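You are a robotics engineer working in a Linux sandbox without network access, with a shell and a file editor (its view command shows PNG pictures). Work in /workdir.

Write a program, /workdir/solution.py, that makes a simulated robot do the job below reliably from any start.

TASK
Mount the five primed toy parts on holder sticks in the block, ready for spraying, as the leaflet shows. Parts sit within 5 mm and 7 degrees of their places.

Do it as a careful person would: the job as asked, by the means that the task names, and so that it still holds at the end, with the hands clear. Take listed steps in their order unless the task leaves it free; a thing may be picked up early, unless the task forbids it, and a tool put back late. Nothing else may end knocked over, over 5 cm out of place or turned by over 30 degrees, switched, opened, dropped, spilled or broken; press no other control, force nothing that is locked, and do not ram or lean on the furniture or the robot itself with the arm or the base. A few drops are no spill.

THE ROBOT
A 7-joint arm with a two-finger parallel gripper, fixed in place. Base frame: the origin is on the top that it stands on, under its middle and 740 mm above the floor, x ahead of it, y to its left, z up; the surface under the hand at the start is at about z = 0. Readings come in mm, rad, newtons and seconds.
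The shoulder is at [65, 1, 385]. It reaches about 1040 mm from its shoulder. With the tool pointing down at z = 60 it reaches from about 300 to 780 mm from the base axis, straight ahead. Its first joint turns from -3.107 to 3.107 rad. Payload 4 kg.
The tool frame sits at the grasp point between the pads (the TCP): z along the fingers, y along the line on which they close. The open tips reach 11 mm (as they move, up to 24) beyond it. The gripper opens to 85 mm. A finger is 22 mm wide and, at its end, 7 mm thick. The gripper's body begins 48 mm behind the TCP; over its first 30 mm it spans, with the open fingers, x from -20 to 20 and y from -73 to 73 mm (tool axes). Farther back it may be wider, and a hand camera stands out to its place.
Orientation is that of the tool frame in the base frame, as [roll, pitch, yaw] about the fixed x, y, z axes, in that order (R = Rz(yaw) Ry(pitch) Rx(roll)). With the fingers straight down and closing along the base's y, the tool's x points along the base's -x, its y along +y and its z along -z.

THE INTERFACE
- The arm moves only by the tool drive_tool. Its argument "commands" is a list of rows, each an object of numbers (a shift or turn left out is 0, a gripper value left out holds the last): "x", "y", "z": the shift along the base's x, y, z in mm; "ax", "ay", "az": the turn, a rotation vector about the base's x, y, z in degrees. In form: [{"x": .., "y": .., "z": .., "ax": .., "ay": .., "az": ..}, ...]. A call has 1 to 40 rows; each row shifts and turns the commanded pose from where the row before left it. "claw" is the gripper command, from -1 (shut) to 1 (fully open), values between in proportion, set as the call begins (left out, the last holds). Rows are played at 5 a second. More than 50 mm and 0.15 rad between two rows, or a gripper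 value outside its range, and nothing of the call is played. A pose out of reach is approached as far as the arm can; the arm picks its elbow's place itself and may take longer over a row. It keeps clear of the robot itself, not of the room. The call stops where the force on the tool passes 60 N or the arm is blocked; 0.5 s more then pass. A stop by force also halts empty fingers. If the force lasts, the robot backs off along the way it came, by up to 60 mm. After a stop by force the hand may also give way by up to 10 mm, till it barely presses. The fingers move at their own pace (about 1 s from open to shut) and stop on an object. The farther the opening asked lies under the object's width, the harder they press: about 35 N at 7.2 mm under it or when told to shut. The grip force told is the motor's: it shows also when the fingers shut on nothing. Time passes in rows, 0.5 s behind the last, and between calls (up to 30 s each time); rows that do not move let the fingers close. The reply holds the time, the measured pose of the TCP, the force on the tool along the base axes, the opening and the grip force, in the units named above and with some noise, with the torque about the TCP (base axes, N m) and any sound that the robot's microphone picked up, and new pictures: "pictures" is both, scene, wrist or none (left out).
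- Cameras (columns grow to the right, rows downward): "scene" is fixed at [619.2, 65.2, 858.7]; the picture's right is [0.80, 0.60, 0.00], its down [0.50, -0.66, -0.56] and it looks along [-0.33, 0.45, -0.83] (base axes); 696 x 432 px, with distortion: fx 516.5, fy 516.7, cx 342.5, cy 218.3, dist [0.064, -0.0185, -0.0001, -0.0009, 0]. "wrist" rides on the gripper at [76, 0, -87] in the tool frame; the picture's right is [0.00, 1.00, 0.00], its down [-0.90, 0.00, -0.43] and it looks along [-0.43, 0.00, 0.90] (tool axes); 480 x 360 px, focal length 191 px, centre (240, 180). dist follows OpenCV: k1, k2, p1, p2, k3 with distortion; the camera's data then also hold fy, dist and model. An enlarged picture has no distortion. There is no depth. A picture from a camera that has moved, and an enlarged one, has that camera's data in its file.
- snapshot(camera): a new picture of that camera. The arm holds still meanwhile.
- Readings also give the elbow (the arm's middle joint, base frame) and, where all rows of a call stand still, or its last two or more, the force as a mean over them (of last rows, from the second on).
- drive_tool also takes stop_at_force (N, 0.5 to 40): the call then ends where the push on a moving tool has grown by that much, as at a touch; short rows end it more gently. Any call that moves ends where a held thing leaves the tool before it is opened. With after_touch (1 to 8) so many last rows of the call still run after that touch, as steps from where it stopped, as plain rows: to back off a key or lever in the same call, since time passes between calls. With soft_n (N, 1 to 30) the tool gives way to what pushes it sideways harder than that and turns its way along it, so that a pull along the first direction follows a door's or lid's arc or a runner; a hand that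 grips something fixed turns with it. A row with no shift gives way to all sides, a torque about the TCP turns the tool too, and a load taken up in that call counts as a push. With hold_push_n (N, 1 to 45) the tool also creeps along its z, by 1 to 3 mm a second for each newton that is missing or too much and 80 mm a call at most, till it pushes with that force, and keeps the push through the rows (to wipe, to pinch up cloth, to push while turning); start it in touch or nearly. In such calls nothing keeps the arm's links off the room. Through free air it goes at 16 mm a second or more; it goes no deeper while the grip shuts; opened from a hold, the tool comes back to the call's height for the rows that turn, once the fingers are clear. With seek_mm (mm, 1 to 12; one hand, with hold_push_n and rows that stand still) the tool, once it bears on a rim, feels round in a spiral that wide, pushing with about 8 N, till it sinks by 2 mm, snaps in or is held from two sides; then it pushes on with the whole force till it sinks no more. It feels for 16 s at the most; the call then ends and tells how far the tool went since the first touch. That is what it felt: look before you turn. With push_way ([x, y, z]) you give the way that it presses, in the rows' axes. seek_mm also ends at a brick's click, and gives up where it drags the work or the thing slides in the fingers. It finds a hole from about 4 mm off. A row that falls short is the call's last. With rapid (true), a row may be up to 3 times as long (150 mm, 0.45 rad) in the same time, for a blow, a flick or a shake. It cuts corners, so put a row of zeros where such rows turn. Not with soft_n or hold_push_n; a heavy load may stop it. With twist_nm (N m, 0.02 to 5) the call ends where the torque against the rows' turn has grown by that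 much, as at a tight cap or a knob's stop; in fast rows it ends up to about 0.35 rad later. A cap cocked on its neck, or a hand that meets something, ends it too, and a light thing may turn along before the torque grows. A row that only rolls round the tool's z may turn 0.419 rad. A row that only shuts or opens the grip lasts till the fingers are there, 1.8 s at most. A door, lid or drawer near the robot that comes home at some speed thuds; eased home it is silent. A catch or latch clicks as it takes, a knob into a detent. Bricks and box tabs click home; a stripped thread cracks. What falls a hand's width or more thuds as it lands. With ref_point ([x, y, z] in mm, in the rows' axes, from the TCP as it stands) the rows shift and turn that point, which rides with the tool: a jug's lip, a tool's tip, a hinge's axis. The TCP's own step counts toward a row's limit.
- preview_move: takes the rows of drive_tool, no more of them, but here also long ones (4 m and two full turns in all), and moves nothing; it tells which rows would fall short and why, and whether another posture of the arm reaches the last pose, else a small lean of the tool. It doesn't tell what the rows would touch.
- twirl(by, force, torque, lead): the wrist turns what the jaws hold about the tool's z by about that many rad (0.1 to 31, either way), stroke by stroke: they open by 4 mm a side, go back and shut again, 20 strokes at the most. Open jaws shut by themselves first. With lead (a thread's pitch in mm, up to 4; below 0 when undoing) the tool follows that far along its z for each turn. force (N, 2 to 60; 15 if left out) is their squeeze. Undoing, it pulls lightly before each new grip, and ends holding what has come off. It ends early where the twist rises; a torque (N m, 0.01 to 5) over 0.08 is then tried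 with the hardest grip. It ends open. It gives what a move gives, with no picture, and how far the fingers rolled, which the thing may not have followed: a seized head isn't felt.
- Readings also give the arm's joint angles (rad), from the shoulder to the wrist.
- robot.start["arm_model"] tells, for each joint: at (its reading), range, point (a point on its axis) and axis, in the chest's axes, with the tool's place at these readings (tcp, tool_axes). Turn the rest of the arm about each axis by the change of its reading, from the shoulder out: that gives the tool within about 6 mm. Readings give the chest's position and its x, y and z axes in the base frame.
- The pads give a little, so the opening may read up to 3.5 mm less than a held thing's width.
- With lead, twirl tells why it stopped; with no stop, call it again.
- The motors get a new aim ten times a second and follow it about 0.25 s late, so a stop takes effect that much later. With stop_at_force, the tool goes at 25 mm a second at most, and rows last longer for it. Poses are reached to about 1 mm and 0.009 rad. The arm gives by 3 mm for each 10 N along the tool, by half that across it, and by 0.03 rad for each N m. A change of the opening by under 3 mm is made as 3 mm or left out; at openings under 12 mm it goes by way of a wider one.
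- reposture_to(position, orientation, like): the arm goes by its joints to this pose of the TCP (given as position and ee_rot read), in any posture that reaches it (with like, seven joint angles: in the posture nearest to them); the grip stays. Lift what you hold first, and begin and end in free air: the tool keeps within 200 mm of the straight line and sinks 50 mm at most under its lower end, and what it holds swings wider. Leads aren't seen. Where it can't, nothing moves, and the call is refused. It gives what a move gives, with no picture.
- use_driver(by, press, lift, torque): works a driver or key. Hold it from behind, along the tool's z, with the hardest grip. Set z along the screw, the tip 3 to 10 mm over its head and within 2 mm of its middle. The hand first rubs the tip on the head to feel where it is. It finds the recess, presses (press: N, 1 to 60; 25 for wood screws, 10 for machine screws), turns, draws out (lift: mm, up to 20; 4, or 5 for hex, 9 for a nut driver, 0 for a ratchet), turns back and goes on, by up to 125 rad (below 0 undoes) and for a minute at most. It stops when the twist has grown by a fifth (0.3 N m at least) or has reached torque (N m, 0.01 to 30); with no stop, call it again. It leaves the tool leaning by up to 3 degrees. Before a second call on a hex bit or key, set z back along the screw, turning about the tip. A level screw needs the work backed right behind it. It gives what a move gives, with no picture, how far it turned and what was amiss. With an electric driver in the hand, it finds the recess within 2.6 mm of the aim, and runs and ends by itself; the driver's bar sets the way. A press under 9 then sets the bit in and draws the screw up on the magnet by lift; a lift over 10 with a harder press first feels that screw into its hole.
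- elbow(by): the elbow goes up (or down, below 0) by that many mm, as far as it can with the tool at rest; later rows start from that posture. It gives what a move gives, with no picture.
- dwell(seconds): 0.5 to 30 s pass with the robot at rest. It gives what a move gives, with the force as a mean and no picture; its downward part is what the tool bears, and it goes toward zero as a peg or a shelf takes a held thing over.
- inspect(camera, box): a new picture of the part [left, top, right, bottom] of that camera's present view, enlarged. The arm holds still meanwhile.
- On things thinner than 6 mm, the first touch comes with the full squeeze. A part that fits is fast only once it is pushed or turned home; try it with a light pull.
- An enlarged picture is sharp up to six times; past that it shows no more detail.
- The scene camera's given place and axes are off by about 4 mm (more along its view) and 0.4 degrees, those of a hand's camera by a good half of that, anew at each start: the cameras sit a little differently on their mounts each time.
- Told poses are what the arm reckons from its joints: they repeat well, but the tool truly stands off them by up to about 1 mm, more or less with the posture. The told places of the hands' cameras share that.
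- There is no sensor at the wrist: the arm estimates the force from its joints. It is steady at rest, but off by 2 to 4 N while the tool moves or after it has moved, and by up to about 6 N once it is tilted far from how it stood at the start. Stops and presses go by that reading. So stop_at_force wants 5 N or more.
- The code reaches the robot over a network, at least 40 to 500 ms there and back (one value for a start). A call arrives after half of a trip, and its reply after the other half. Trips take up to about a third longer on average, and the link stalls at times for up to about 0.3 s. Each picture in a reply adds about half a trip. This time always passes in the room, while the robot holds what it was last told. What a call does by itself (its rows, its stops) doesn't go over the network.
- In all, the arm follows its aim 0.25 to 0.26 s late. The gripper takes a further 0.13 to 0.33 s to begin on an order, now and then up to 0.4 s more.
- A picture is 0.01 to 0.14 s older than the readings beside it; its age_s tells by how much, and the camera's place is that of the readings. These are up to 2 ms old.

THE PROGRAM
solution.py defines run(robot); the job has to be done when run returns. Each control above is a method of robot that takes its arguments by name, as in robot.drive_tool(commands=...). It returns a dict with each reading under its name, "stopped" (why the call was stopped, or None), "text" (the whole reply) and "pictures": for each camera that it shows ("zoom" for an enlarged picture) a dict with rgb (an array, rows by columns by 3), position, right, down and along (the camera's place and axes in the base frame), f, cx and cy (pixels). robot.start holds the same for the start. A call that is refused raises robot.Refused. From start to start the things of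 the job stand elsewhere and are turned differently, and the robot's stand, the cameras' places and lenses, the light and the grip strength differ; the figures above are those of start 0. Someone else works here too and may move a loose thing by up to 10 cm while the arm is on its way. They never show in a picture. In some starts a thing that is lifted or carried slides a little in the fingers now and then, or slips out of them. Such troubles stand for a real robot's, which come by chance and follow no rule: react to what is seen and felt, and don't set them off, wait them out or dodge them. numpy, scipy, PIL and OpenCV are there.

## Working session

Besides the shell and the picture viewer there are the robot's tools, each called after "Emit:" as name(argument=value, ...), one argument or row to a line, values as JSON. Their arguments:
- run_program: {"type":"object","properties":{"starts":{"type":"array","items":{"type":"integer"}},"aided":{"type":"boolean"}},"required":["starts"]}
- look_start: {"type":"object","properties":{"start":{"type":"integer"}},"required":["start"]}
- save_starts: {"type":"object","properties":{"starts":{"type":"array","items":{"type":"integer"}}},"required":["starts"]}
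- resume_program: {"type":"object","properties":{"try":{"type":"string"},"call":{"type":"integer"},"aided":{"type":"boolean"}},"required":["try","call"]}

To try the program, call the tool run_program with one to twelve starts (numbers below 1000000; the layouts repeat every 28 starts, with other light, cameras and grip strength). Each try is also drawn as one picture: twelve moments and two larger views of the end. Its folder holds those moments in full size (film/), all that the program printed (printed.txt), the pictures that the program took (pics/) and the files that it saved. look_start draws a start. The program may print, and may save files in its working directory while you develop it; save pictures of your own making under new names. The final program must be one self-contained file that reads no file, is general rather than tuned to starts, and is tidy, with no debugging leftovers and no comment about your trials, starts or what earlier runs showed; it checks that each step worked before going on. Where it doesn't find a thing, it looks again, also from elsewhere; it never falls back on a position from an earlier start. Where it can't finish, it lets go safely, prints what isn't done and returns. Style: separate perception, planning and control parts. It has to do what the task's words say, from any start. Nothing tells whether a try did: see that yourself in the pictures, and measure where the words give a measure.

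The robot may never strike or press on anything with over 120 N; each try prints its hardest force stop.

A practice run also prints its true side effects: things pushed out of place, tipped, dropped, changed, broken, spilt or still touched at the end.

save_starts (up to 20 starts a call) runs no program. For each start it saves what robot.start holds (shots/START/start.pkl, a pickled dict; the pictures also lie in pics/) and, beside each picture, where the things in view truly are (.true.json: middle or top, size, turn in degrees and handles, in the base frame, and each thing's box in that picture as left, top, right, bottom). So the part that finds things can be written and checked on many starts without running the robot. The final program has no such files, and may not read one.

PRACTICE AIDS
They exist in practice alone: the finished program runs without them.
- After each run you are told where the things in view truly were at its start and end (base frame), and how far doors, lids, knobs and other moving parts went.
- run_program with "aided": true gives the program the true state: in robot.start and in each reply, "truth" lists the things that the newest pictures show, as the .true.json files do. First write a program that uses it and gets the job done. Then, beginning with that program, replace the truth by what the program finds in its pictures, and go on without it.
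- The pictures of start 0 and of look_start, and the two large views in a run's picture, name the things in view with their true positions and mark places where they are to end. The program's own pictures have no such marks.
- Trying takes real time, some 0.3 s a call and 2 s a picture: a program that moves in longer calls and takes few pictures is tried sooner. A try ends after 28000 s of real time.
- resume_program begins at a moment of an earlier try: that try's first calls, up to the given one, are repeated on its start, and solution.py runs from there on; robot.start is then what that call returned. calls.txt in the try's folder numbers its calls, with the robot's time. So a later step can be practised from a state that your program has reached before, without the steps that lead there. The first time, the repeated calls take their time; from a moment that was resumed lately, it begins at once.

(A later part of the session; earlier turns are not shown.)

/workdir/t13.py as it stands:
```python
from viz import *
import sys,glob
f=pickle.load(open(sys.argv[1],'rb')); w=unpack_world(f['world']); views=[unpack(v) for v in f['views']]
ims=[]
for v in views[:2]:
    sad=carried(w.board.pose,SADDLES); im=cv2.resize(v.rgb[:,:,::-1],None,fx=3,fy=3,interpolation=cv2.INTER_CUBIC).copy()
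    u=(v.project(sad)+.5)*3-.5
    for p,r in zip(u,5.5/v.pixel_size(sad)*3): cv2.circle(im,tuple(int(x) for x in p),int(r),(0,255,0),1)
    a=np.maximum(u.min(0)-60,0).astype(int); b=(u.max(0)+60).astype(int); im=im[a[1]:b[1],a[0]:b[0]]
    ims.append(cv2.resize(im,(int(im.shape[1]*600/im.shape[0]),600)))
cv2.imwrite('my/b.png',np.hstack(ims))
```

```bash
cd /workdir; for r in 027_start2 027_start7; do echo == $r; grep -v "identify_\|joint\|follow \|book\|gone?\|find_\|travel\|survey" runs/$r/log.txt | python3 -c "
import sys,re
for l in sys.stdin:
    if ' stock [' in l: l=re.sub(r\"'(head|body)@\[[^\]]*\]t0\.0[^']*',? ?\",'',l)
    if re.match(r' *\d+ +#',l) and 'heard' not in l and 'stopped' not in l: continue
    print(l.rstrip()[:260])" | head -62; done
```

```text
== 027_start2
    0 get_bearings
  111   stock ['long @[432.5 241.   25.1]t90.7m0.45s4.0', 'short@[481.6 277.   24. ]t89.4m0.44s4.0', 'long @[527.8 236.4  23.7]t89.4m0.44s3.9', 'short@[385.7 281.3  24.7]t89.8m0.41s4.0', 'long @[336.3 245.6  25.1]t90.0m0.41s4.0'] []
  111 fetch long stick
  134 mount 2
  146 INJECT DROP ('seat', (12, -15, -40))
  152 PRINT Trouble: the long stick has left the fingers
  203   stock ['long @[413.2 635.1  32.6]t111.8m0.50s4.0', 'long @[527.8 236.4  23.9]t89.4m0.44s3.9', 'short@[481.5 277.   24. ]t89.3m0.43s4.0', 'short@[385.6 281.2  24.5]t89.7m0.41s4.0', 'long @[336.  245.4  24.7]t89.7m0.39s4.0'] []
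  203 fetch long stick
  223    #89 drive_tool t226 [527.5, 237.5, 104.1] open 0.0 F [-1.3, 0.6, 2.7] stopped in row 4: the held thing left the tool; the commanded pose is
  223 PRINT Trouble: the long stick has left the fingers
  224    #90 drive_tool t228 [527.6, 237.3, 104.2] open 25.9 F [-1.2, 0.4, 2.4]  heard: thud
  260     at_block ['long @[413.  635.   32.4]t111.5m0.52s2.0', 'long @[426.4 634.6  60.3]t87.1m0.24s1.9', 'long @[357.2 459.2  34.4]t110.7m0.23s1.0'] o039_at_block
  286   stock ['long @[413.  635.   32.4]t111.5m0.52s2.0', 'short@[385.4 281.   24.3]t89.7m0.43s4.0', 'short@[481.5 276.9  24. ]t89.6m0.42s4.0', 'long @[335.2 245.7  23.7]t88.0m0.41s4.0'] []
  328     at_block ['long @[413.1 635.1  32.8]t111.2m0.53s2.0', 'long @[355.9 469.4  52.2]t139.7m0.24s1.5', 'long @[355.5 436.4  40.9]t69.9m0.23s1.4'] o053_at_block
  358   stock ['long @[413.1 635.1  32.8]t111.2m0.53s2.0', 'short@[481.5 277.1  24. ]t89.4m0.45s4.0', 'long @[335.8 245.1  24.5]t89.8m0.44s4.0', 'short@[385.4 281.   24.3]t89.4m0.43s4.0'] []
  405     at_block ['long @[412.2 634.5  31. ]t110.9m0.46s2.0', 'long @[458.7 553.8  39.9]t122.6m0.27s1.7', 'long @[452.7 451.5  59.3]t85.8m0.21s2.0'] o067_at_block
  425     at_block ['short@[463.9 526.1  31.8]t110.1m0.18s1.9', 'short@[415.2 598.3  58.7]t87.4m0.18s2.0', 'short@[450.7 461.4  56.3]t85.5m0.15s2.0'] o068_at_block
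  452   stock ['long @[412.2 634.5  31. ]t110.9m0.46s2.0', 'long @[334.7 245.1  23.1]t87.9m0.45s4.1', 'short@[384.2 281.5  22.5]t86.5m0.42s4.8', 'short@[481.5 277.4  24.2]t89.6m0.38s4.8'] []
  492     at_block ['long @[347.5 455.8  42.4]t123.4m0.26s1.6', 'long @[370.9 290.   60.6]t84.4m0.25s1.7', 'long @[481.  499.1  47.7]t62.4m0.22s1.7'] o079_at_block
  513     at_block ['short@[474.9 505.7  37.8]t46.3m0.17s1.8', 'short@[452.  583.1  30.1]t61.9m0.13s1.8', 'short@[478.1 543.5  40.3]t38.1m0.12s1.8'] o080_at_block
  541   stock ['long @[413.1 635.6  32.9]t110.5m0.52s4.0', 'long @[336.4 246.5  25.5]t90.0m0.44s3.5', 'short@[481.5 277.4  24.2]t89.9m0.38s4.0', 'short@[386.1 282.1  25.1]t90.1m0.36s4.0'] []
  541 PRINT Not all things are in sight.
  541 fetch long stick
  561 INJECT DROP ('pick', (0, 20, -30))
  565 PRINT Trouble: the long stick has left the fingers
  603     at_block ['long @[413.5 635.3  32.8]t112.1m0.51s2.0', 'long @[426.5 634.6  60.8]t86.8m0.26s1.9', 'long @[356.  459.1  32.4]t109.2m0.25s1.1'] o094_at_block
  632   stock ['long @[413.5 635.3  32.8]t112.1m0.51s2.0', 'short@[481.4 277.   24.1]t89.4m0.44s4.0', 'short@[385.5 281.2  24.6]t90.0m0.44s4.0'] []
  666     at_block ['long @[413.2 635.1  32.9]t111.2m0.52s2.0', 'long @[356.4 471.8  50.3]t133.7m0.23s1.4', 'long @[356.6 456.7  31.3]t108.7m0.20s1.2'] o105_at_block
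  696   stock ['long @[413.2 635.1  32.9]t111.2m0.52s2.0', 'short@[385.5 281.4  24.5]t89.6m0.44s4.0', 'short@[481.8 277.7  24.5]t89.7m0.43s4.0', 'long @[371.3 269.4  19.8]t86.9m0.41s3.6'] []
  741     at_block ['long @[412.3 634.6  31.2]t111.2m0.45s2.0', 'long @[458.6 553.4  40.1]t122.1m0.26s1.8', 'long @[453.7 465.   60.3]t84.2m0.19s2.0'] o119_at_block
  770   stock ['short@[385.2 281.6  24.4]t89.2m0.48s5.0', 'long @[412.2 634.6  31.1]t111.1m0.45s4.0', 'short@[481.9 277.8  24.8]t89.8m0.42s4.9'] []
  807     at_block ['long @[344.6 397.5  42.9]t67.5m0.24s1.6', 'long @[477.9 511.9  42.1]t67.0m0.23s1.7', 'long @[343.9 455.4  51.6]t141.3m0.23s1.6'] o130_at_block
  828     at_block ['short@[345.6 416.   42.5]t125.7m0.21s1.5', 'short@[473.9 513.8  35.7]t52.3m0.18s1.8', 'short@[461.7 448.6  55.9]t81.7m0.12s1.9'] o131_at_block
  854   stock ['long @[413.  635.5  32.8]t110.6m0.52s4.0', 'short@[385.9 282.5  25.4]t90.2m0.40s4.0', 'short@[372.8 270.7  17.2]t82.0m0.37s3.9'] []
  854 PRINT Not all things are in sight.
  854 fetch long stick
  914 set_down
  964     at_block ['long @[355.  459.2  31.4]t109.2m0.27s1.2', 'long @[358.8 474.3  51.2]t147.2m0.21s1.5', 'long @[357.6 423.1  55.8]t88.7m0.18s2.0'] o146_at_block
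  991   stock ['long @[530.9 398.6  18.9]t86.5m0.55s4.5', 'short@[385.4 281.2  24.5]t89.8m0.45s4.0', 'short@[481.4 277.1  24.2]t89.5m0.44s4.0'] []
 1028     at_block ['long @[356.1 469.2  50.5]t132.2m0.22s1.5', 'long @[400.6 584.9  65.2]t45.8m0.18s2.0', 'long @[356.5 440.1  36.5]t113.7m0.15s1.3'] o159_at_block
 1056   stock ['long @[530.8 399.1  20.4]t88.4m0.46s4.2', 'short@[385.5 281.5  24.6]t89.6m0.43s4.0', 'short@[371.4 269.3  19.8]t87.1m0.43s4.0'] []
 1100     at_block ['long @[458.6 553.7  40.1]t123.2m0.27s1.7', 'long @[452.6 450.4  59.4]t85.0m0.20s2.0', 'long @[463.3 421.7  47.9]t63.3m0.18s2.0'] o174_at_block
 1118     at_block ['short@[459.9 449.7  55.3]t83.1m0.14s2.0', 'short@[459.7 428.1  33. ]t64.9m0.13s2.0', 'short@[456.2 407.6  31.4]t62.3m0.11s1.9'] o175_at_block
 1143   stock ['long @[530.7 398.5  18.6]t86.4m0.56s4.8', 'short@[385.  281.2  24. ]t89.0m0.49s4.8', 'short@[481.4 277.3  24.1]t89.6m0.39s4.8'] []
 1180     at_block ['long @[346.3 459.4  45.6]t130.0m0.24s1.7', 'long @[473.8 519.5  35.1]t118.4m0.23s1.6', 'long @[396.6 576.4  61.1]t53.7m0.16s2.0'] o186_at_block
 1198     at_block ['short@[415.5 584.4  31.1]t61.5m0.21s1.8', 'short@[412.8 578.4  50.1]t137.2m0.14s1.9'] o187_at_block
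 1220   stock ['long @[531.1 399.1  19.4]t86.5m0.49s4.2', 'long @[372.8 270.3  17. ]t82.0m0.40s3.6', 'short@[385.7 282.1  25.2]t90.3m0.39s4.0', 'short@[481.2 277.5  24.1]t90.3m0.38s4.0'] []
 1220 PRINT Not all things are in sight.
 1220 fetch long stick
 1237 mount 2
 1258   push True foot-seat [ 0.6 -0.1 -0.1] F [-1.0, 0.2, 3.9]
 1266 fetch long stick
 1267 PRINT Trouble: no long stick can be gripped
 1299     at_block ['long @[355.1 460.4  31.9]t109.3m0.25s1.2', 'long @[358.8 474.6  51.6]t146.1m0.22s1.5', 'long @[356.  387.5  54.9]t56.2m0.18s1.6'] o206_at_block
 1329   stock ['short@[481.2 276.7  23.7]t89.5m0.46s4.0', 'short@[385.2 280.9  24.2]t89.8m0.43s4.0'] [('long ', 2)]
 1371     at_block ['long @[356.1 469.1  52.8]t138.7m0.23s1.5', 'long @[355.7 436.7  41.2]t69.8m0.22s1.4', 'long @[400.1 584.9  64.9]t46.2m0.17s2.0'] o220_at_block
 1402   stock ['short@[385.6 281.4  24.6]t89.7m0.43s4.0', 'short@[481.6 277.4  24.3]t89.4m0.42s4.0', 'long @[371.5 269.4  19.9]t87.1m0.41s3.6'] [('long ', 2)]
 1448     at_block ['long @[458.5 554.1  40.2]t123.7m0.28s1.7', 'long @[452.6 450.6  59.5]t85.1m0.21s2.0', 'long @[463.1 423.9  47.5]t63.2m0.16s2.0'] o235_at_block
 1468     at_block ['short@[451.7 451.2  58.2]t83.5m0.18s2.0', 'short@[460.6 421.3  38.2]t114.8m0.14s1.9', 'short@[461.7 401.2  38.1]t52.0m0.11s2.0'] o236_at_block
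 1493   stock ['short@[384.9 282.   23.5]t87.1m0.44s4.8', 'short@[482.2 278.1  25.1]t89.8m0.38s4.8'] [('long ', 2)]
 1537     at_block ['long @[345.6 504.3  52. ]t148.3m0.26s1.4', 'long @[396.7 576.7  61.5]t53.9m0.17s2.0', 'long @[399.1 323.6  40.8]t68.1m0.15s2.0'] o249_at_block
 1557     at_block ['short@[417.1 584.   33.4]t64.8m0.20s1.9', 'short@[348.2 506.4  53.9]t159.4m0.05s1.1'] o250_at_block
== 027_start7
    0 get_bearings
   87   stock ['long @[529.5  95.4  26.9]t90.7m0.51s3.7', 'long @[433.8  93.9  26.6]t90.5m0.47s4.0', 'long @[337.3  92.3  26. ]t88.5m0.45s4.0', 'short@[481.2 132.8  26.4]t91.0m0.45s4.0', 'short@[385.5 131.   26.9]t90.1m0.44s4.0'] []
   87 fetch long stick
  108 mount 2
  116 INJECT DROP ('seat', (12, -15, -40))
  123 PRINT Trouble: the long stick has left the fingers
  165   stock ['long @[566.7 223.1  15.7]t89.2m0.49s4.0', 'long @[433.9  93.8  26.8]t90.3m0.47s4.0', 'long @[338.6  92.2  27.5]t90.7m0.47s4.0', 'short@[481.  132.8  26.1]t90.6m0.45s4.0', 'short@[385.5 131.   26.9]t90.2m0.42s4.0'] []
  165 fetch long stick
  184 mount 2
  203   push True foot-seat [ 0.2  0.7 -0.1] F [0.3, -0.2, -1.5]
  209 fetch long stick
  227 INJECT DROP ('pick', (0, 20, -30))
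  230    #126 drive_tool t217 [336.3, 108.4, 73.5] open 26.4 F [2.1, 0.4, -0.1]  heard: thud
  230 PRINT Trouble: the long stick has left the fingers
  270   stock ['long @[566.9 222.8  16.4]t89.2m0.46s4.1', 'short@[480.9 132.8  26.1]t90.3m0.45s4.0', 'short@[385.1 131.1  26.5]t89.7m0.43s4.0', 'long @[337.5 114.7  28.2]t87.4m0.40s4.0'] [('long ', 2)]
  270 fetch long stick
  288 mount 1
  307    #172 drive_tool t286 [387.9, 279.8, 136.6] open 7.9 F [0.2, 1.2, -0.6] stopped in row 6: the force on the tool changed by as much as was aske
  307   push False foot-seat [ 0.4  0.5 27.3] F [0.2, 1.2, -0.6]
  318    #180 drive_tool t293 [387.9, 279.9, 136.6] open 7.9 F [0.9, 0.9, 0.4] stopped in row 6: the force on the tool changed by as much as was aske
  318   push False foot-seat [-0.   0.6 27.4] F [0.9, 0.9, 0.4]
  320 PRINT Trouble: the long stick doesn't go onto its seat
  370   stock ['long @[566.7 223.1  15.9]t89.3m0.47s4.1', 'short@[480.7 132.8  25.7]t89.6m0.45s4.0', 'short@[385.5 131.   26.9]t90.2m0.43s4.0'] [('long ', 2)]
  370 examine_held
  376 mount 1
  394   push True foot-seat [ 0.7 -0.   1. ] F [2.6, -0.7, 0.5]
  400 fetch long stick
  417 set_down
  422 PRINT Trouble: a body isn't where it was
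  478   stock ['short@[378.8 131.2  25.4]t89.7m0.48s4.0', 'short@[474.  131.9  24.1]t88.4m0.45s4.0'] [('long ', 2), ('long ', 1)]
  479 set_down
  537   stock ['long @[452.8 347.2  20.2]t87.3m0.51s5.6', 'short@[378.5 131.1  25. ]t89.2m0.50s4.0', 'short@[473.9 131.8  24. ]t88.0m0.45s4.0'] [('long ', 2), ('long ', 1)]
  537 fetch long stick
  554 mount 0
  575   push True foot-seat [-0.2 -0.4  0.3] F [1.2, 1.0, -0.5]
  580 fetch short stick
  612 mount 1
  625 INJECT DROP ('seat', (10, 10, -30))
  639    #352 drive_tool t540 [422.7, 204.3, 101.2] open 7.7 F [1.4, -0.1, -0.3] stopped in row 7: the force on the tool changed by as much as was aske
  639   push False foot-seat [-0.1 -0.5 16.4] F [1.4, -0.1, -0.3]
  650   push True foot-seat [-0.1 -0.1  0.3] F [0.4, 0.6, 1.9]
  656 fetch short stick
  678    #382 drive_tool t581 [475.0, 125.2, 107.1] open 0.0 F [1.4, -0.5, -0.8] stopped in row 4: the held thing left the tool; the commanded pose is
  678 PRINT Trouble: the short stick has left the fingers
  714   stock ['short@[475.4 132.9  24.7]t89.6m0.50s4.0', ] [('long ', 2), ('long ', 1), ('long ', 0), ('short', 1)]
  714 fetch short stick
  736 mount 0
  753    #425 drive_tool t645 [354.2, 215.7, 94.3] open 7.7 F [0.3, -0.4, 0.3] stopped in row 7: the force on the tool changed by as much as was aske
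  753   push False foot-seat [-0.1  0.1 17.3] F [0.3, -0.4, 0.3]
  763   push True foot-seat [-0.3  0.3  0.2] F [-0.4, 0.1, 1.4]
  768 fetch body
  785 mount 1
  806   push True foot-seat [-0.6 -0.1  0.3] F [0.4, -0.4, -0.5]
  812 fetch body
  830   DOUBT
  830 examine_held
  841 mount 0
  851 INJECT DROP ('seat', (18, 0, -30))
  858 PRINT Trouble: the body has left the fingers
  886   stock ['body@[432.7 240.8  72.4]t106.0m0.76s4.0', ] [('short', 1), ('body', 1), ('long ', 2), ('long ', 1), ('long ', 0), ('short', 0)]
  886 fetch body
  887 PRINT Trouble: no body can be grippedTraceback (most recent call last):
  File "<string>", line 6, in <module>
    print(l.rstrip()[:260])
    ~~~~~^^^^^^^^^^^^^^^^^^
BrokenPipeError: [Errno 32] Broken pipe
```

View /workdir/runs/027_start7/film.png

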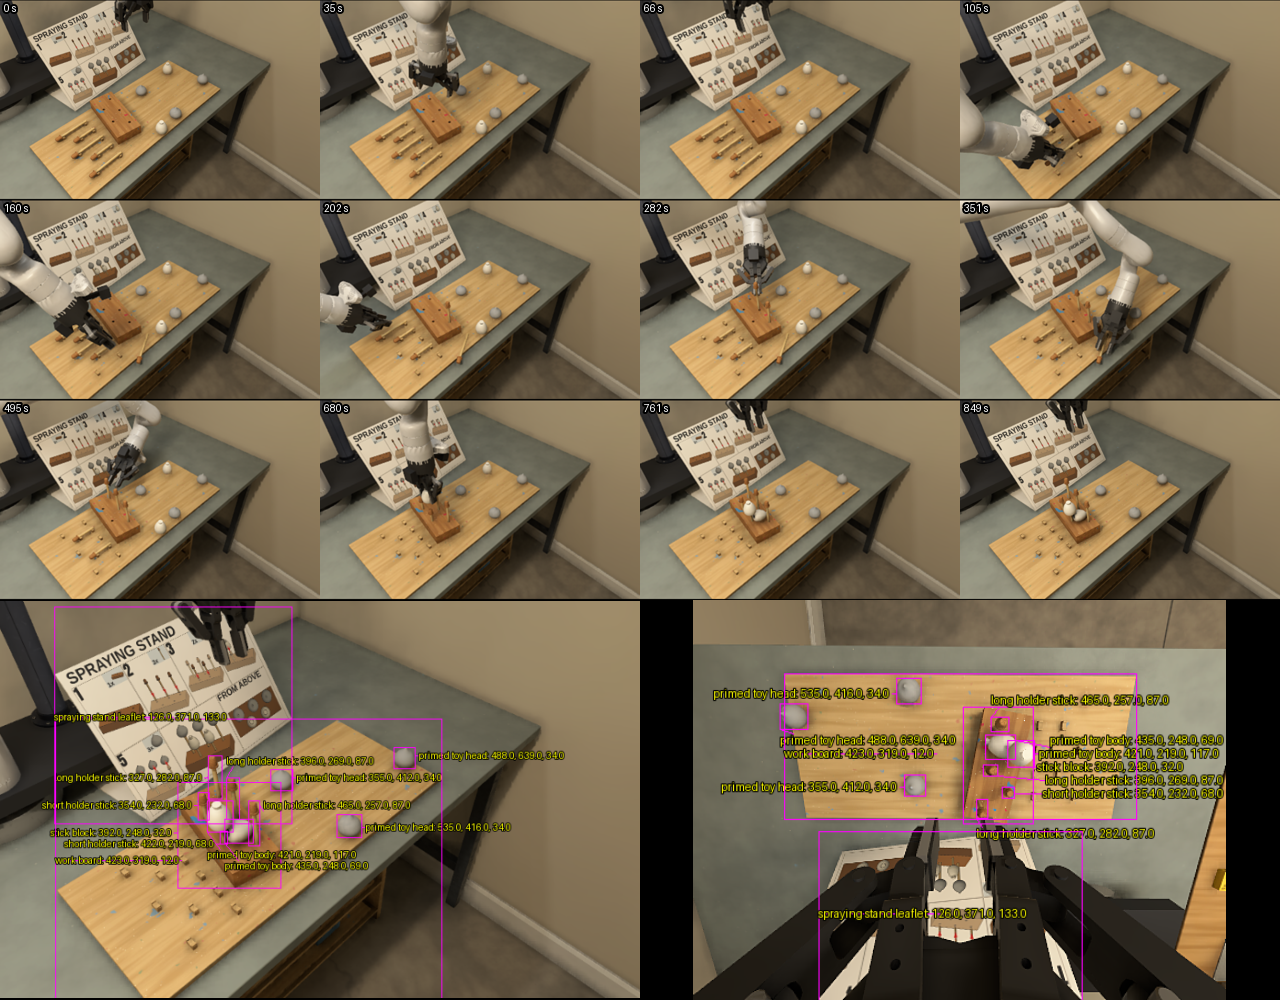

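```bash
cd /workdir; grep -n "identify_stick" runs/027_start2/log.txt | sed -n '/o08[5-9]/,/o13[0-9]/p' | cut -c1-110 | head -40; ls runs/027_start2/*stock.pkl | sed -n 7,10p; python3 t13.py $(ls runs/027_start2/*stock.pkl | sed -n 7p); grep -B2 -A4 DOUBT runs/027_start7/log.txt | cut -c1-200
```

```text
137:  575     identify_stick long @[413.3 635.2  32.7]t112.0m0.50s4.0  o089_identify_stick
138:  576     identify_stick short@[385.5 281.2  24.6]t90.0m0.44s4.0  o090_identify_stick
139:  577     identify_stick short@[481.4 277.   24.1]t89.4m0.44s4.0  o091_identify_stick
140:  580     identify_stick short@[371.3 269.4  19.6]t87.0m0.37s4.0  o092_identify_stick
141:  582     identify_stick short@[446.4 358.8  16.1]t84.1m0.07s3.9  o093_identify_stick
150:  641     identify_stick long @[413.2 635.1  32.8]t111.4m0.47s5.0  o101_identify_stick
151:  642     identify_stick short@[385.5 281.4  24.5]t89.6m0.44s4.0  o102_identify_stick
152:  643     identify_stick short@[481.8 277.7  24.5]t89.7m0.43s4.0  o103_identify_stick
153:  646     identify_stick long @[371.3 269.4  19.8]t86.9m0.41s3.6  o104_identify_stick
162:  704     identify_stick short@[385.2 281.6  24.4]t89.2m0.48s5.0  o112_identify_stick
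163:  706     identify_stick long @[412.2 634.6  31.1]t111.1m0.45s4.0  o113_identify_stick
164:  708     identify_stick short@[481.9 277.8  24.8]t89.8m0.42s4.9  o114_identify_stick
165:  710     identify_stick long @[650.  604.3  30.6]t100.8m0.43s1.7  o115_identify_stick
166:  713     identify_stick short@[372.8 266.8  10.3]t74.2m0.22s4.6  o116_identify_stick
167:  715     identify_stick long @[652.3 623.5  36.2]t99.9m0.47s1.5  o117_identify_stick
168:  717     identify_stick short@[533.  259.2  26.9]t88.6m0.09s4.2  o118_identify_stick
177:  780     identify_stick short@[481.4 277.4  24.1]t90.0m0.37s4.0  o126_identify_stick
178:  783     identify_stick short@[385.9 282.5  25.4]t90.2m0.40s4.0  o127_identify_stick
179:  785     identify_stick long @[413.  635.5  32.8]t110.6m0.52s4.0  o128_identify_stick
180:  787     identify_stick short@[372.8 270.7  17.2]t82.0m0.37s3.9  o129_identify_stick
203:  938     identify_stick short@[385.4 281.2  24.5]t89.8m0.45s4.0  o141_identify_stick
204:  940     identify_stick long @[530.9 398.6  18.9]t86.5m0.55s4.5  o142_identify_stick
205:  941     identify_stick short@[481.4 277.1  24.2]t89.5m0.44s4.0  o143_identify_stick
206:  943     identify_stick short@[371.  269.2  19.4]t87.0m0.36s4.0  o144_identify_stick
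207:  945     identify_stick short@[449.7 357.8  23.7]t102.0m0.08s4.4  o145_identify_stick
216:  998     identify_stick long @[530.8 399.1  20.4]t88.4m0.46s4.2  o153_identify_stick
217: 1000     identify_stick short@[481.8 277.7  24.3]t89.3m0.41s4.0  o154_identify_stick
218: 1002     identify_stick short@[385.5 281.5  24.6]t89.6m0.43s4.0  o155_identify_stick
219: 1003     identify_stick short@[371.4 269.3  19.8]t87.1m0.43s4.0  o156_identify_stick
220: 1005     identify_stick short@[406.7 329.5  19.2]t87.2m0.07s3.3  o157_identify_stick
221: 1008     identify_stick short@[385.4 288.3  24.4]t91.1m0.29s4.0  o158_identify_stick
230: 1063     identify_stick short@[385.  281.2  24. ]t89.0m0.49s4.8  o166_identify_stick
231: 1066     identify_stick short@[481.4 277.3  24.1]t89.6m0.39s4.8  o167_identify_stick
232: 1067     identify_stick long @[530.7 398.5  18.6]t86.4m0.56s4.8  o168_identify_stick
233: 1069     identify_stick long @[644.7 600.5  18. ]t90.4m0.32s2.0  o169_identify_stick
234: 1070     identify_stick long @[665.8 633.9   7.5]t93.2m0.20s1.0  o170_identify_stick
235: 1073     identify_stick short@[372.  269.3  19.9]t87.2m0.24s4.6  o171_identify_stick
236: 1075     identify_stick short@[532.7 258.7  26.5]t88.6m0.10s4.1  o172_identify_stick
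237: 1078     identify_stick long @[431.8 202.   20.9]t85.5m0.09s3.3  o173_identify_stick
247: 1153     identify_stick long @[531.1 399.1  19.4]t86.5m0.49s4.2  o182_identify_stick
runs/027_start2/o095_stock.pkl
runs/027_start2/o106_stock.pkl
runs/027_start2/o120_stock.pkl
runs/027_start2/o132_stock.pkl
  825    #486 drive_tool t710 [334.7, 583.4, 42.0] open 40.5 F [0.3, -1.0, 2.8]  
  830     find_held body@[333.4 586.1  94.4]t1.5m0.38s1.2 moved [-0.2  1.  -0.7] 1.5deg per view [[0.5, 0.81], [0.15, 0.43]] o163_find_held
  830   DOUBT
  830 examine_held
  835    #492 REFUSED reposture_to it found no way there; nothing moved
  837    #494 REFUSED reposture_to it found no way there; nothing moved
  837    #495 REFUSED reposture_to it found no way there; nothing moved
```

View /workdir/my/b.png

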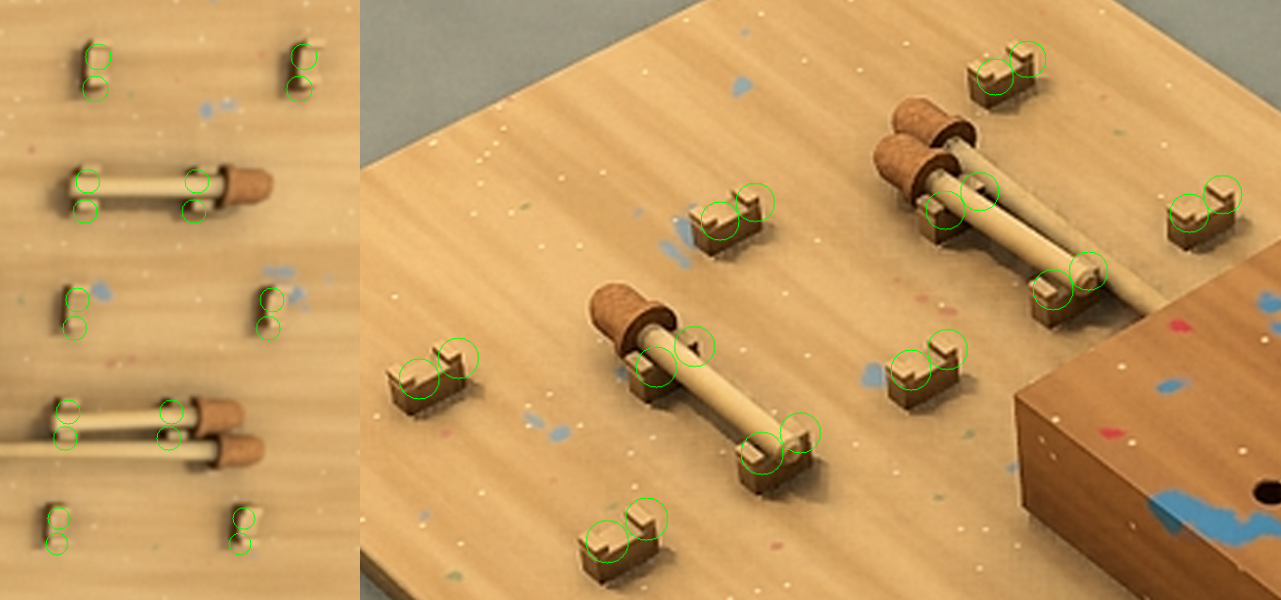

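```bash
cd /workdir; wc -l src/*.py; cat src/1_model.py
```

```text
   334 src/1_model.py
   603 src/2_perception.py
   432 src/3_planning.py
    92 src/4_control.py
   454 src/5_job.py
  1915 total
"""Mounts five primed toy parts on holder sticks in the block, in the leaflet's order.

The parts of this file: geometry (what the things look like), perception (where they are), planning (how the arm
gets there), control (moving it) and the job itself. Lengths are in mm, poses are 4 x 4 matrices in the base frame.
"""
from collections import Counter
from dataclasses import dataclass, field
from functools import lru_cache
from itertools import product

import cv2
import numpy as np
from scipy.sparse.csgraph import dijkstra
from scipy.spatial import KDTree
from scipy.spatial.transform import Rotation

# ======================================================================================================================
# Geometry
# ======================================================================================================================

UP = np.array([0.0, 0.0, 1.0])


def unit(v):
    return v / np.maximum(np.linalg.norm(v, axis=-1, keepdims=True), 1e-9)


def dot(a, b):
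    return np.einsum("...i,...i->...", a, b)


def turn(vector):
    """Rotation matrices of rotation vectors."""
    vector = np.array(vector, float)
    return Rotation.from_rotvec(vector.reshape(-1, 3)).as_matrix().reshape(vector.shape[:-1] + (3, 3))


def yawed(angle):
    return turn(np.multiply.outer(angle, UP))


def pitched(angle):
    return turn(np.multiply.outer(angle, [0.0, 1.0, 0.0]))


def aligning(a, b):
    """The smallest rotation that takes direction a to direction b."""
    axis = np.cross(a, b) + 1e-7 * np.cross(a, [0.6, 0.8, 0.0])
    return turn(unit(axis) * np.arccos(np.clip(dot(a, b), -1, 1))[..., None])


def degrees_between(a, b):
    return np.degrees(np.arccos(np.clip(dot(a, b), -1, 1)))


def pose_of(place=(0, 0, 0), rotation=np.eye(3)):
    place, rotation = np.asarray(place, float), np.asarray(rotation, float)
    pose = np.zeros(np.broadcast_shapes(place.shape[:-1], rotation.shape[:-2]) + (4, 4))
    pose[..., :3, :3], pose[..., :3, 3], pose[..., 3, 3] = rotation, place, 1
    return pose


def place_of(pose):
    return pose[..., :3, 3]


def axis_of(pose):
    return pose[..., :3, 2]


def yaw_of(pose):
    return np.arctan2(pose[1, 0], pose[0, 0])


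def shifted(pose, by):
    return pose_of(place_of(pose) + by, pose[..., :3, :3])


def inverse(pose):
    back = np.swapaxes(pose[..., :3, :3], -1, -2)
    return pose_of(-np.einsum("...ij,...j->...i", back, place_of(pose)), back)


def carried(pose, points):
    """Points (n, 3) of a frame in the frame's parent, for one pose or a stack of them."""
    return np.asarray(points) @ np.swapaxes(pose[..., :3, :3], -1, -2) + place_of(pose)[..., None, :]


def pose_error(pose, target):
    """The shift and the rotation vector that lead from one pose to another."""
    return place_of(target) - place_of(pose), Rotation.from_matrix(target[:3, :3] @ pose[:3, :3].T).as_rotvec()


def circle(radius, centre, count):
    """Points and tangents of a level circle."""
    angle = np.arange(count) * 2 * np.pi / count
    spokes = np.c_[np.cos(angle), np.sin(angle), 0 * angle]
    return spokes * radius + centre, np.cross(UP, spokes)


@dataclass
class Box:
    frame: np.ndarray
    low: tuple
    high: tuple

    def moved(self, pose):
        return Box(pose @ self.frame, self.low, self.high)

    def grown(self, by):
        return Box(self.frame, np.subtract(self.low, by), np.add(self.high, by))

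    def distance(self, points):
        """Signed distance of points from the box."""
        local = (points - place_of(self.frame)) @ self.frame[:3, :3]
        beyond = np.maximum(self.low - local, local - self.high)
        return np.linalg.norm(np.maximum(beyond, 0), axis=-1) + np.minimum(beyond.max(-1), 0)

    def nearest_point(self, point):
        return carried(self.frame, np.clip(carried(inverse(self.frame), [point]), self.low, self.high))[0]

    def entry(self, origin, rays):
        """How far along each ray the box begins; infinite where the ray misses it."""
        start = (origin - place_of(self.frame)) @ self.frame[:3, :3]
        rays = rays @ self.frame[:3, :3] + 1e-9
        a, b = (self.low - start) / rays, (self.high - start) / rays
        near, far = np.minimum(a, b).max(-1), np.maximum(a, b).min(-1)
        return np.where((near < far) & (near > 0), near, np.inf)

    def rim_points(self, pitch):
        """Points along the twelve edges."""
        ticks = [np.linspace(a, b, int((b - a) / pitch) + 2) for a, b in zip(self.low, self.high)]
        points = np.array(list(product(*ticks)))
        on_faces = (np.isclose(points, self.low) | np.isclose(points, self.high)).sum(1)
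        return carried(self.frame, points[on_faces >= 2])


def box(x, y, z, frame=np.eye(4)):
    return Box(frame, *np.array([sorted(x), sorted(y), sorted(z)], float).T)


class Lathe:
    """A turned thing. Its frame lies in the middle of its foot, with z along its axis."""

    def __init__(self, name, profile, marks, waist, balls, lying_tilt):
        self.name = name
        self.profile = np.array(profile, float)  # (radius, height), from the foot to the top
        self.marks = marks  # circles that show on an end face: (radius, height, the way the face looks)
        self.waist = waist  # the height at which it is gripped or rests when it lies
        self.balls = np.array(balls, float)  # (height, radius) of balls that cover it
        self.lying_tilt = np.radians(lying_tilt)
        self.length = self.profile[-1, 1]
        self.width = 2 * self.radius_at(waist)
        self.unmarked = Lathe(name, profile, [], waist, balls, lying_tilt) if marks else self

    def radius_at(self, height):
        return np.interp(height, self.profile[:, 1], self.profile[:, 0], left=0, right=0)

    def depth_under(self, axis):
        """How far the thing reaches below its frame when its axis points that way."""
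        rise = axis[..., 2:]
        return (self.profile[:, 0] * np.sqrt(np.maximum(1 - rise ** 2, 0)) - self.profile[:, 1] * rise).max(-1)


def holder_stick(name, length):
    rod = length - 20
    profile = [(2.3, 0), (4, 2), (4, rod), (9, rod), (9, rod + 3), (7, rod + 3), (7, rod + 15), (4.7, length)]
    balls = [(h, 4.3) for h in np.arange(3, rod, 4)] + [(rod + 2, 9.2), (rod + 8, 7.5), (rod + 14, 7.5)]
    return Lathe(name, profile, [(4.7, length, 1)], rod - 25, balls, 90 - np.degrees(5 / rod))


LONG = holder_stick("long stick", 120)
SHORT = holder_stick("short stick", 82)
HEAD = Lathe(
    "head",
    [(12.5, 0), (15.0, 1.3), (17.2, 3), (19.1, 5), (20.3, 7), (21.2, 9), (21.9, 11), (22.3, 13), (22.5, 16), (21.8, 19),
     (20.5, 22), (19.0, 25), (17.0, 28), (14.3, 31), (11.8, 33), (9.4, 35), (7.2, 37), (4.6, 40), (2.1, 44)],
    [(7.3, 0, -1), (2.1, 44, 1)], 16, [(18, 22.5), (36, 9)], 112)
BODY = Lathe(
    "body",
    [(13.0, 0), (15.8, 1.7), (18.0, 4), (19.4, 7), (20.0, 10), (20.4, 14), (20.45, 18), (19.85, 22), (18.8, 26),
     (17.5, 30), (15.8, 34), (13.3, 38), (10.5, 41), (7.3, 43), (5.9, 44), (5.9, 45), (7.5, 48), (7.5, 49)],
    [(7.3, 0, -1), (7.5, 49, 1)], 17, [(16, 20.5), (28, 18), (44, 9)], 105)
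BALL = Lathe("ball", [(21.5 * np.sin(a), 21.5 - 21.5 * np.cos(a)) for a in np.linspace(0.1, 3.04, 14)], [], 21.5, [], 0)
STICKS, PARTS = (LONG, SHORT), (HEAD, BODY)
KIT = {LONG: 3, SHORT: 2, BODY: 2, HEAD: 3}  # how many of each, in the leaflet's order
HOLDER = {LONG: LONG, SHORT: SHORT, HEAD: LONG, BODY: SHORT}
CORK_LENGTH = 17


class Slab:
    """A thing with flat faces, given by a box in its frame, and the holes in the box's top."""
    waist = 0.0

    def __init__(self, name, solid, holes=(), top_only=False):
        self.name, self.solid, self.holes, self.top_only = name, solid, np.array(holes, float), top_only


BOARD_TOP = 12.0
LANE = 48.0  # the pitch of the sticks in their rack
SADDLES = [(x, (lane - 2) * LANE + side, 7.5) for lane, stick in enumerate((LONG, SHORT, LONG, SHORT, LONG))
           for x in (-160.5, -124.5 - stick.length) for side in (-6, 6)]  # in the rack's frame, as balls
SADDLE_RADIUS = 5.5
HOLE_RADIUS, HOLE_DEPTH = 4.4, 25.0
HOLES = {LONG: [(-70, 22, 0), (0, 22, 0), (70, 22, 0)], SHORT: [(-35, -22, 0), (35, -22, 0)]}
BOARD = Slab("board", box((-340, 340), (-145, 145), (-BOARD_TOP, 0)))
BLOCK = Slab("block", box((-105, 105), (-45, 45), (-40, 0)), HOLES[LONG] + HOLES[SHORT])
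BLOCK_TOP = BOARD_TOP + 40
LEAFLET = Slab("leaflet", box((-210, 210), (0, 297), (-110, 0), pose_of((0, 0, 4), turn([np.radians(60), 0, 0]))),
               top_only=True)
WALL = box((580, 2000), (-2000, 2000), (-100, 2000))  # in the rack's frame: no room is counted on past the far end
OVER_BOARD = box((-310, 310), (-110, 110), (0, 2000))  # in the board's frame: what slips here lands on the board
TABLE = box((-3000, 3000), (-3000, 3000), (-100, 0))
UNDER_PART_HEIGHT = box((-3000, 3000), (-3000, 3000), (-100, 60))
UNDER_LEAFLET_HEIGHT = box((-3000, 3000), (-3000, 3000), (-100, 270))
STAND = [box((-100, 130), (-130, 230), (0, 108)), box((-120, -25), (125, 225), (0, 1200))]
ARM_BASE = box((8, 112), (-52, 52), (0, 450))


@dataclass(eq=False)
class Thing:
    kind: object
    pose: np.ndarray
    match: float = 0.0  # how well the pictures bear out its outline
    shown: float = 0.0  # how many whole views of it they add up to

    @property
    def middle(self):
        return place_of(self.pose) + axis_of(self.pose) * self.kind.waist

    @property
    def evidence(self):
        return self.shown * (self.match - 0.2)

    @property
    def solid(self):
        return self.kind.solid.moved(self.pose)

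    def balls(self):
        return np.c_[place_of(self.pose) + np.outer(self.kind.balls[:, 0], axis_of(self.pose)), self.kind.balls[:, 1]]


def is_near(thing, other, distance, degrees):
    return (np.linalg.norm(thing.middle - other.middle) < distance
            and degrees_between(axis_of(thing.pose), axis_of(other.pose)) < degrees)


def balls_of(things):
    return np.vstack([np.zeros((0, 4))] + [thing.balls() for thing in things])


def overlaps(thing, others):
    """Whether much of a thing lies where others are."""
    own, rest = thing.balls()[:, None], balls_of(others)
    gaps = np.linalg.norm(own[..., :3] - rest[:, :3], axis=-1) / (own[..., 3] + rest[:, 3])
    return (gaps < (1.1 if thing.kind in STICKS else 0.6)).any(1).mean() > 0.45


@dataclass
class World:
    """What is known of the workplace."""
    board: Thing
    leaflet: Thing = None
    block: Thing = None
    rack: np.ndarray = None
    loose: list = field(default_factory=list)
    mounted: dict = field(default_factory=dict)  # (kind, number of the hole) -> thing

    @property
    def things(self):
        return self.loose + list(self.mounted.values())

    def seat(self, kind, hole):
        """Where the foot of a thing belongs."""
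        stick = HOLDER[kind]
        rise = 0 if kind is stick else stick.length - CORK_LENGTH
        return carried(self.block.pose, HOLES[stick])[hole] + UP * (rise - HOLE_DEPTH)

    def free_holes(self, kind):
        """The holes that are ready for a thing of that kind, the farthest from the robot first."""
        holes = [hole for hole in range(KIT[kind])
                 if (kind, hole) not in self.mounted and (kind in STICKS or (HOLDER[kind], hole) in self.mounted)]
        return sorted(holes, key=lambda hole: -np.linalg.norm(self.seat(kind, hole)[:2]))

    def floor_at(self, points):
        """The height of the block under points, or of the board under or close by them, else that of the table."""
        flat = points * [1, 1, 0]
        return np.select([self.block.solid.distance(flat + UP * (BLOCK_TOP - 10)) < 1,
                          self.board.solid.distance(flat + UP * BOARD_TOP / 2) < 7], [BLOCK_TOP, BOARD_TOP], 0.0)


def finger_reach(opening):
    """How far the finger tips stand beyond the TCP."""
    return np.interp(opening, [0, 25, 40, 55, 70, 85], [24.5, 24.3, 23.0, 20.5, 16.5, 11.0])


def hand_boxes(opening, closing_to=None):
    """The fingers and the rest of the hand as boxes in the tool frame."""
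    inner, tip = opening / 2, finger_reach(opening)
    end = tip if closing_to is None else finger_reach(closing_to)
    widest = max(66, inner + 31)
    fingers, rest = [], [
        box((-20, 20), (-42, 42), (-100, -48)), box((-38, 38), (-38, 38), (-310, -98)),
        box((-56, -30), (-25, 25), (-121, -84)), box((30, 76), (-50, 50), (-170, -138))]
    for side in (-1, 1):
        fingers += [box((-11, 11), (side * inner, side * (inner + 7)), (tip - 38, end)),
                    box((-11, 11), (side * (inner + 7), side * (inner + 14)), (tip - 38, end - 6))]
        rest += [box((-14, 14), (side * inner, side * (inner + 31)), (tip - 58, tip - 38)),
                 box((-20, 20), (side * 8, side * (inner + 12)), (-80, tip - 58)),
                 box((-14, 14), (side * 20, side * (widest + inner + 31) / 2), (-50, tip - 58)),
                 box((-14, 14), (side * 20, side * widest), (-95, -50))]
    return fingers, rest


def cork_room(stick, poses):
    """For poses of a held stick in the tool frame: how far its collar and its cork keep from the fingers."""
    rims = np.vstack([circle(radius, height * UP, 20)[0] for radius, height in stick.profile[3:7]])
    tip = finger_reach(stick.width)
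    return np.min([box((-11, 11), (side * stick.width / 2, side * 40), (tip - 58, tip)).distance(carried(poses, rims))
                   for side in (-1, 1)], (0, -1))


def can_be_held(kind, poses):
    """For poses in the tool frame: whether a thing is between the pads, and no part of it in the fingers."""
    if kind in PARTS:
        return np.full(poses.shape[:-2], True)
    tip = finger_reach(kind.width)
    rod = carried(poses, np.outer(np.arange(0, kind.length - 20, 5), UP))
    return (box((-11, 11), (-4, 4), (tip - 38, tip)).distance(rod).min(-1) < 3) & (cork_room(kind, poses) > -2.5)


HAND_CAMERA_BOX = box((30, 97), (-14, 14), (-126, -84))
HAND_CAMERA = pose_of((76, 0, -87), np.array([[0, 1, 0], [-0.9026, 0, -0.4305], [-0.4305, 0, 0.9026]]).T)
SIGHT_PAST_FINGERS = HAND_CAMERA @ pose_of(rotation=turn([np.radians(13), 0, 0]))
```

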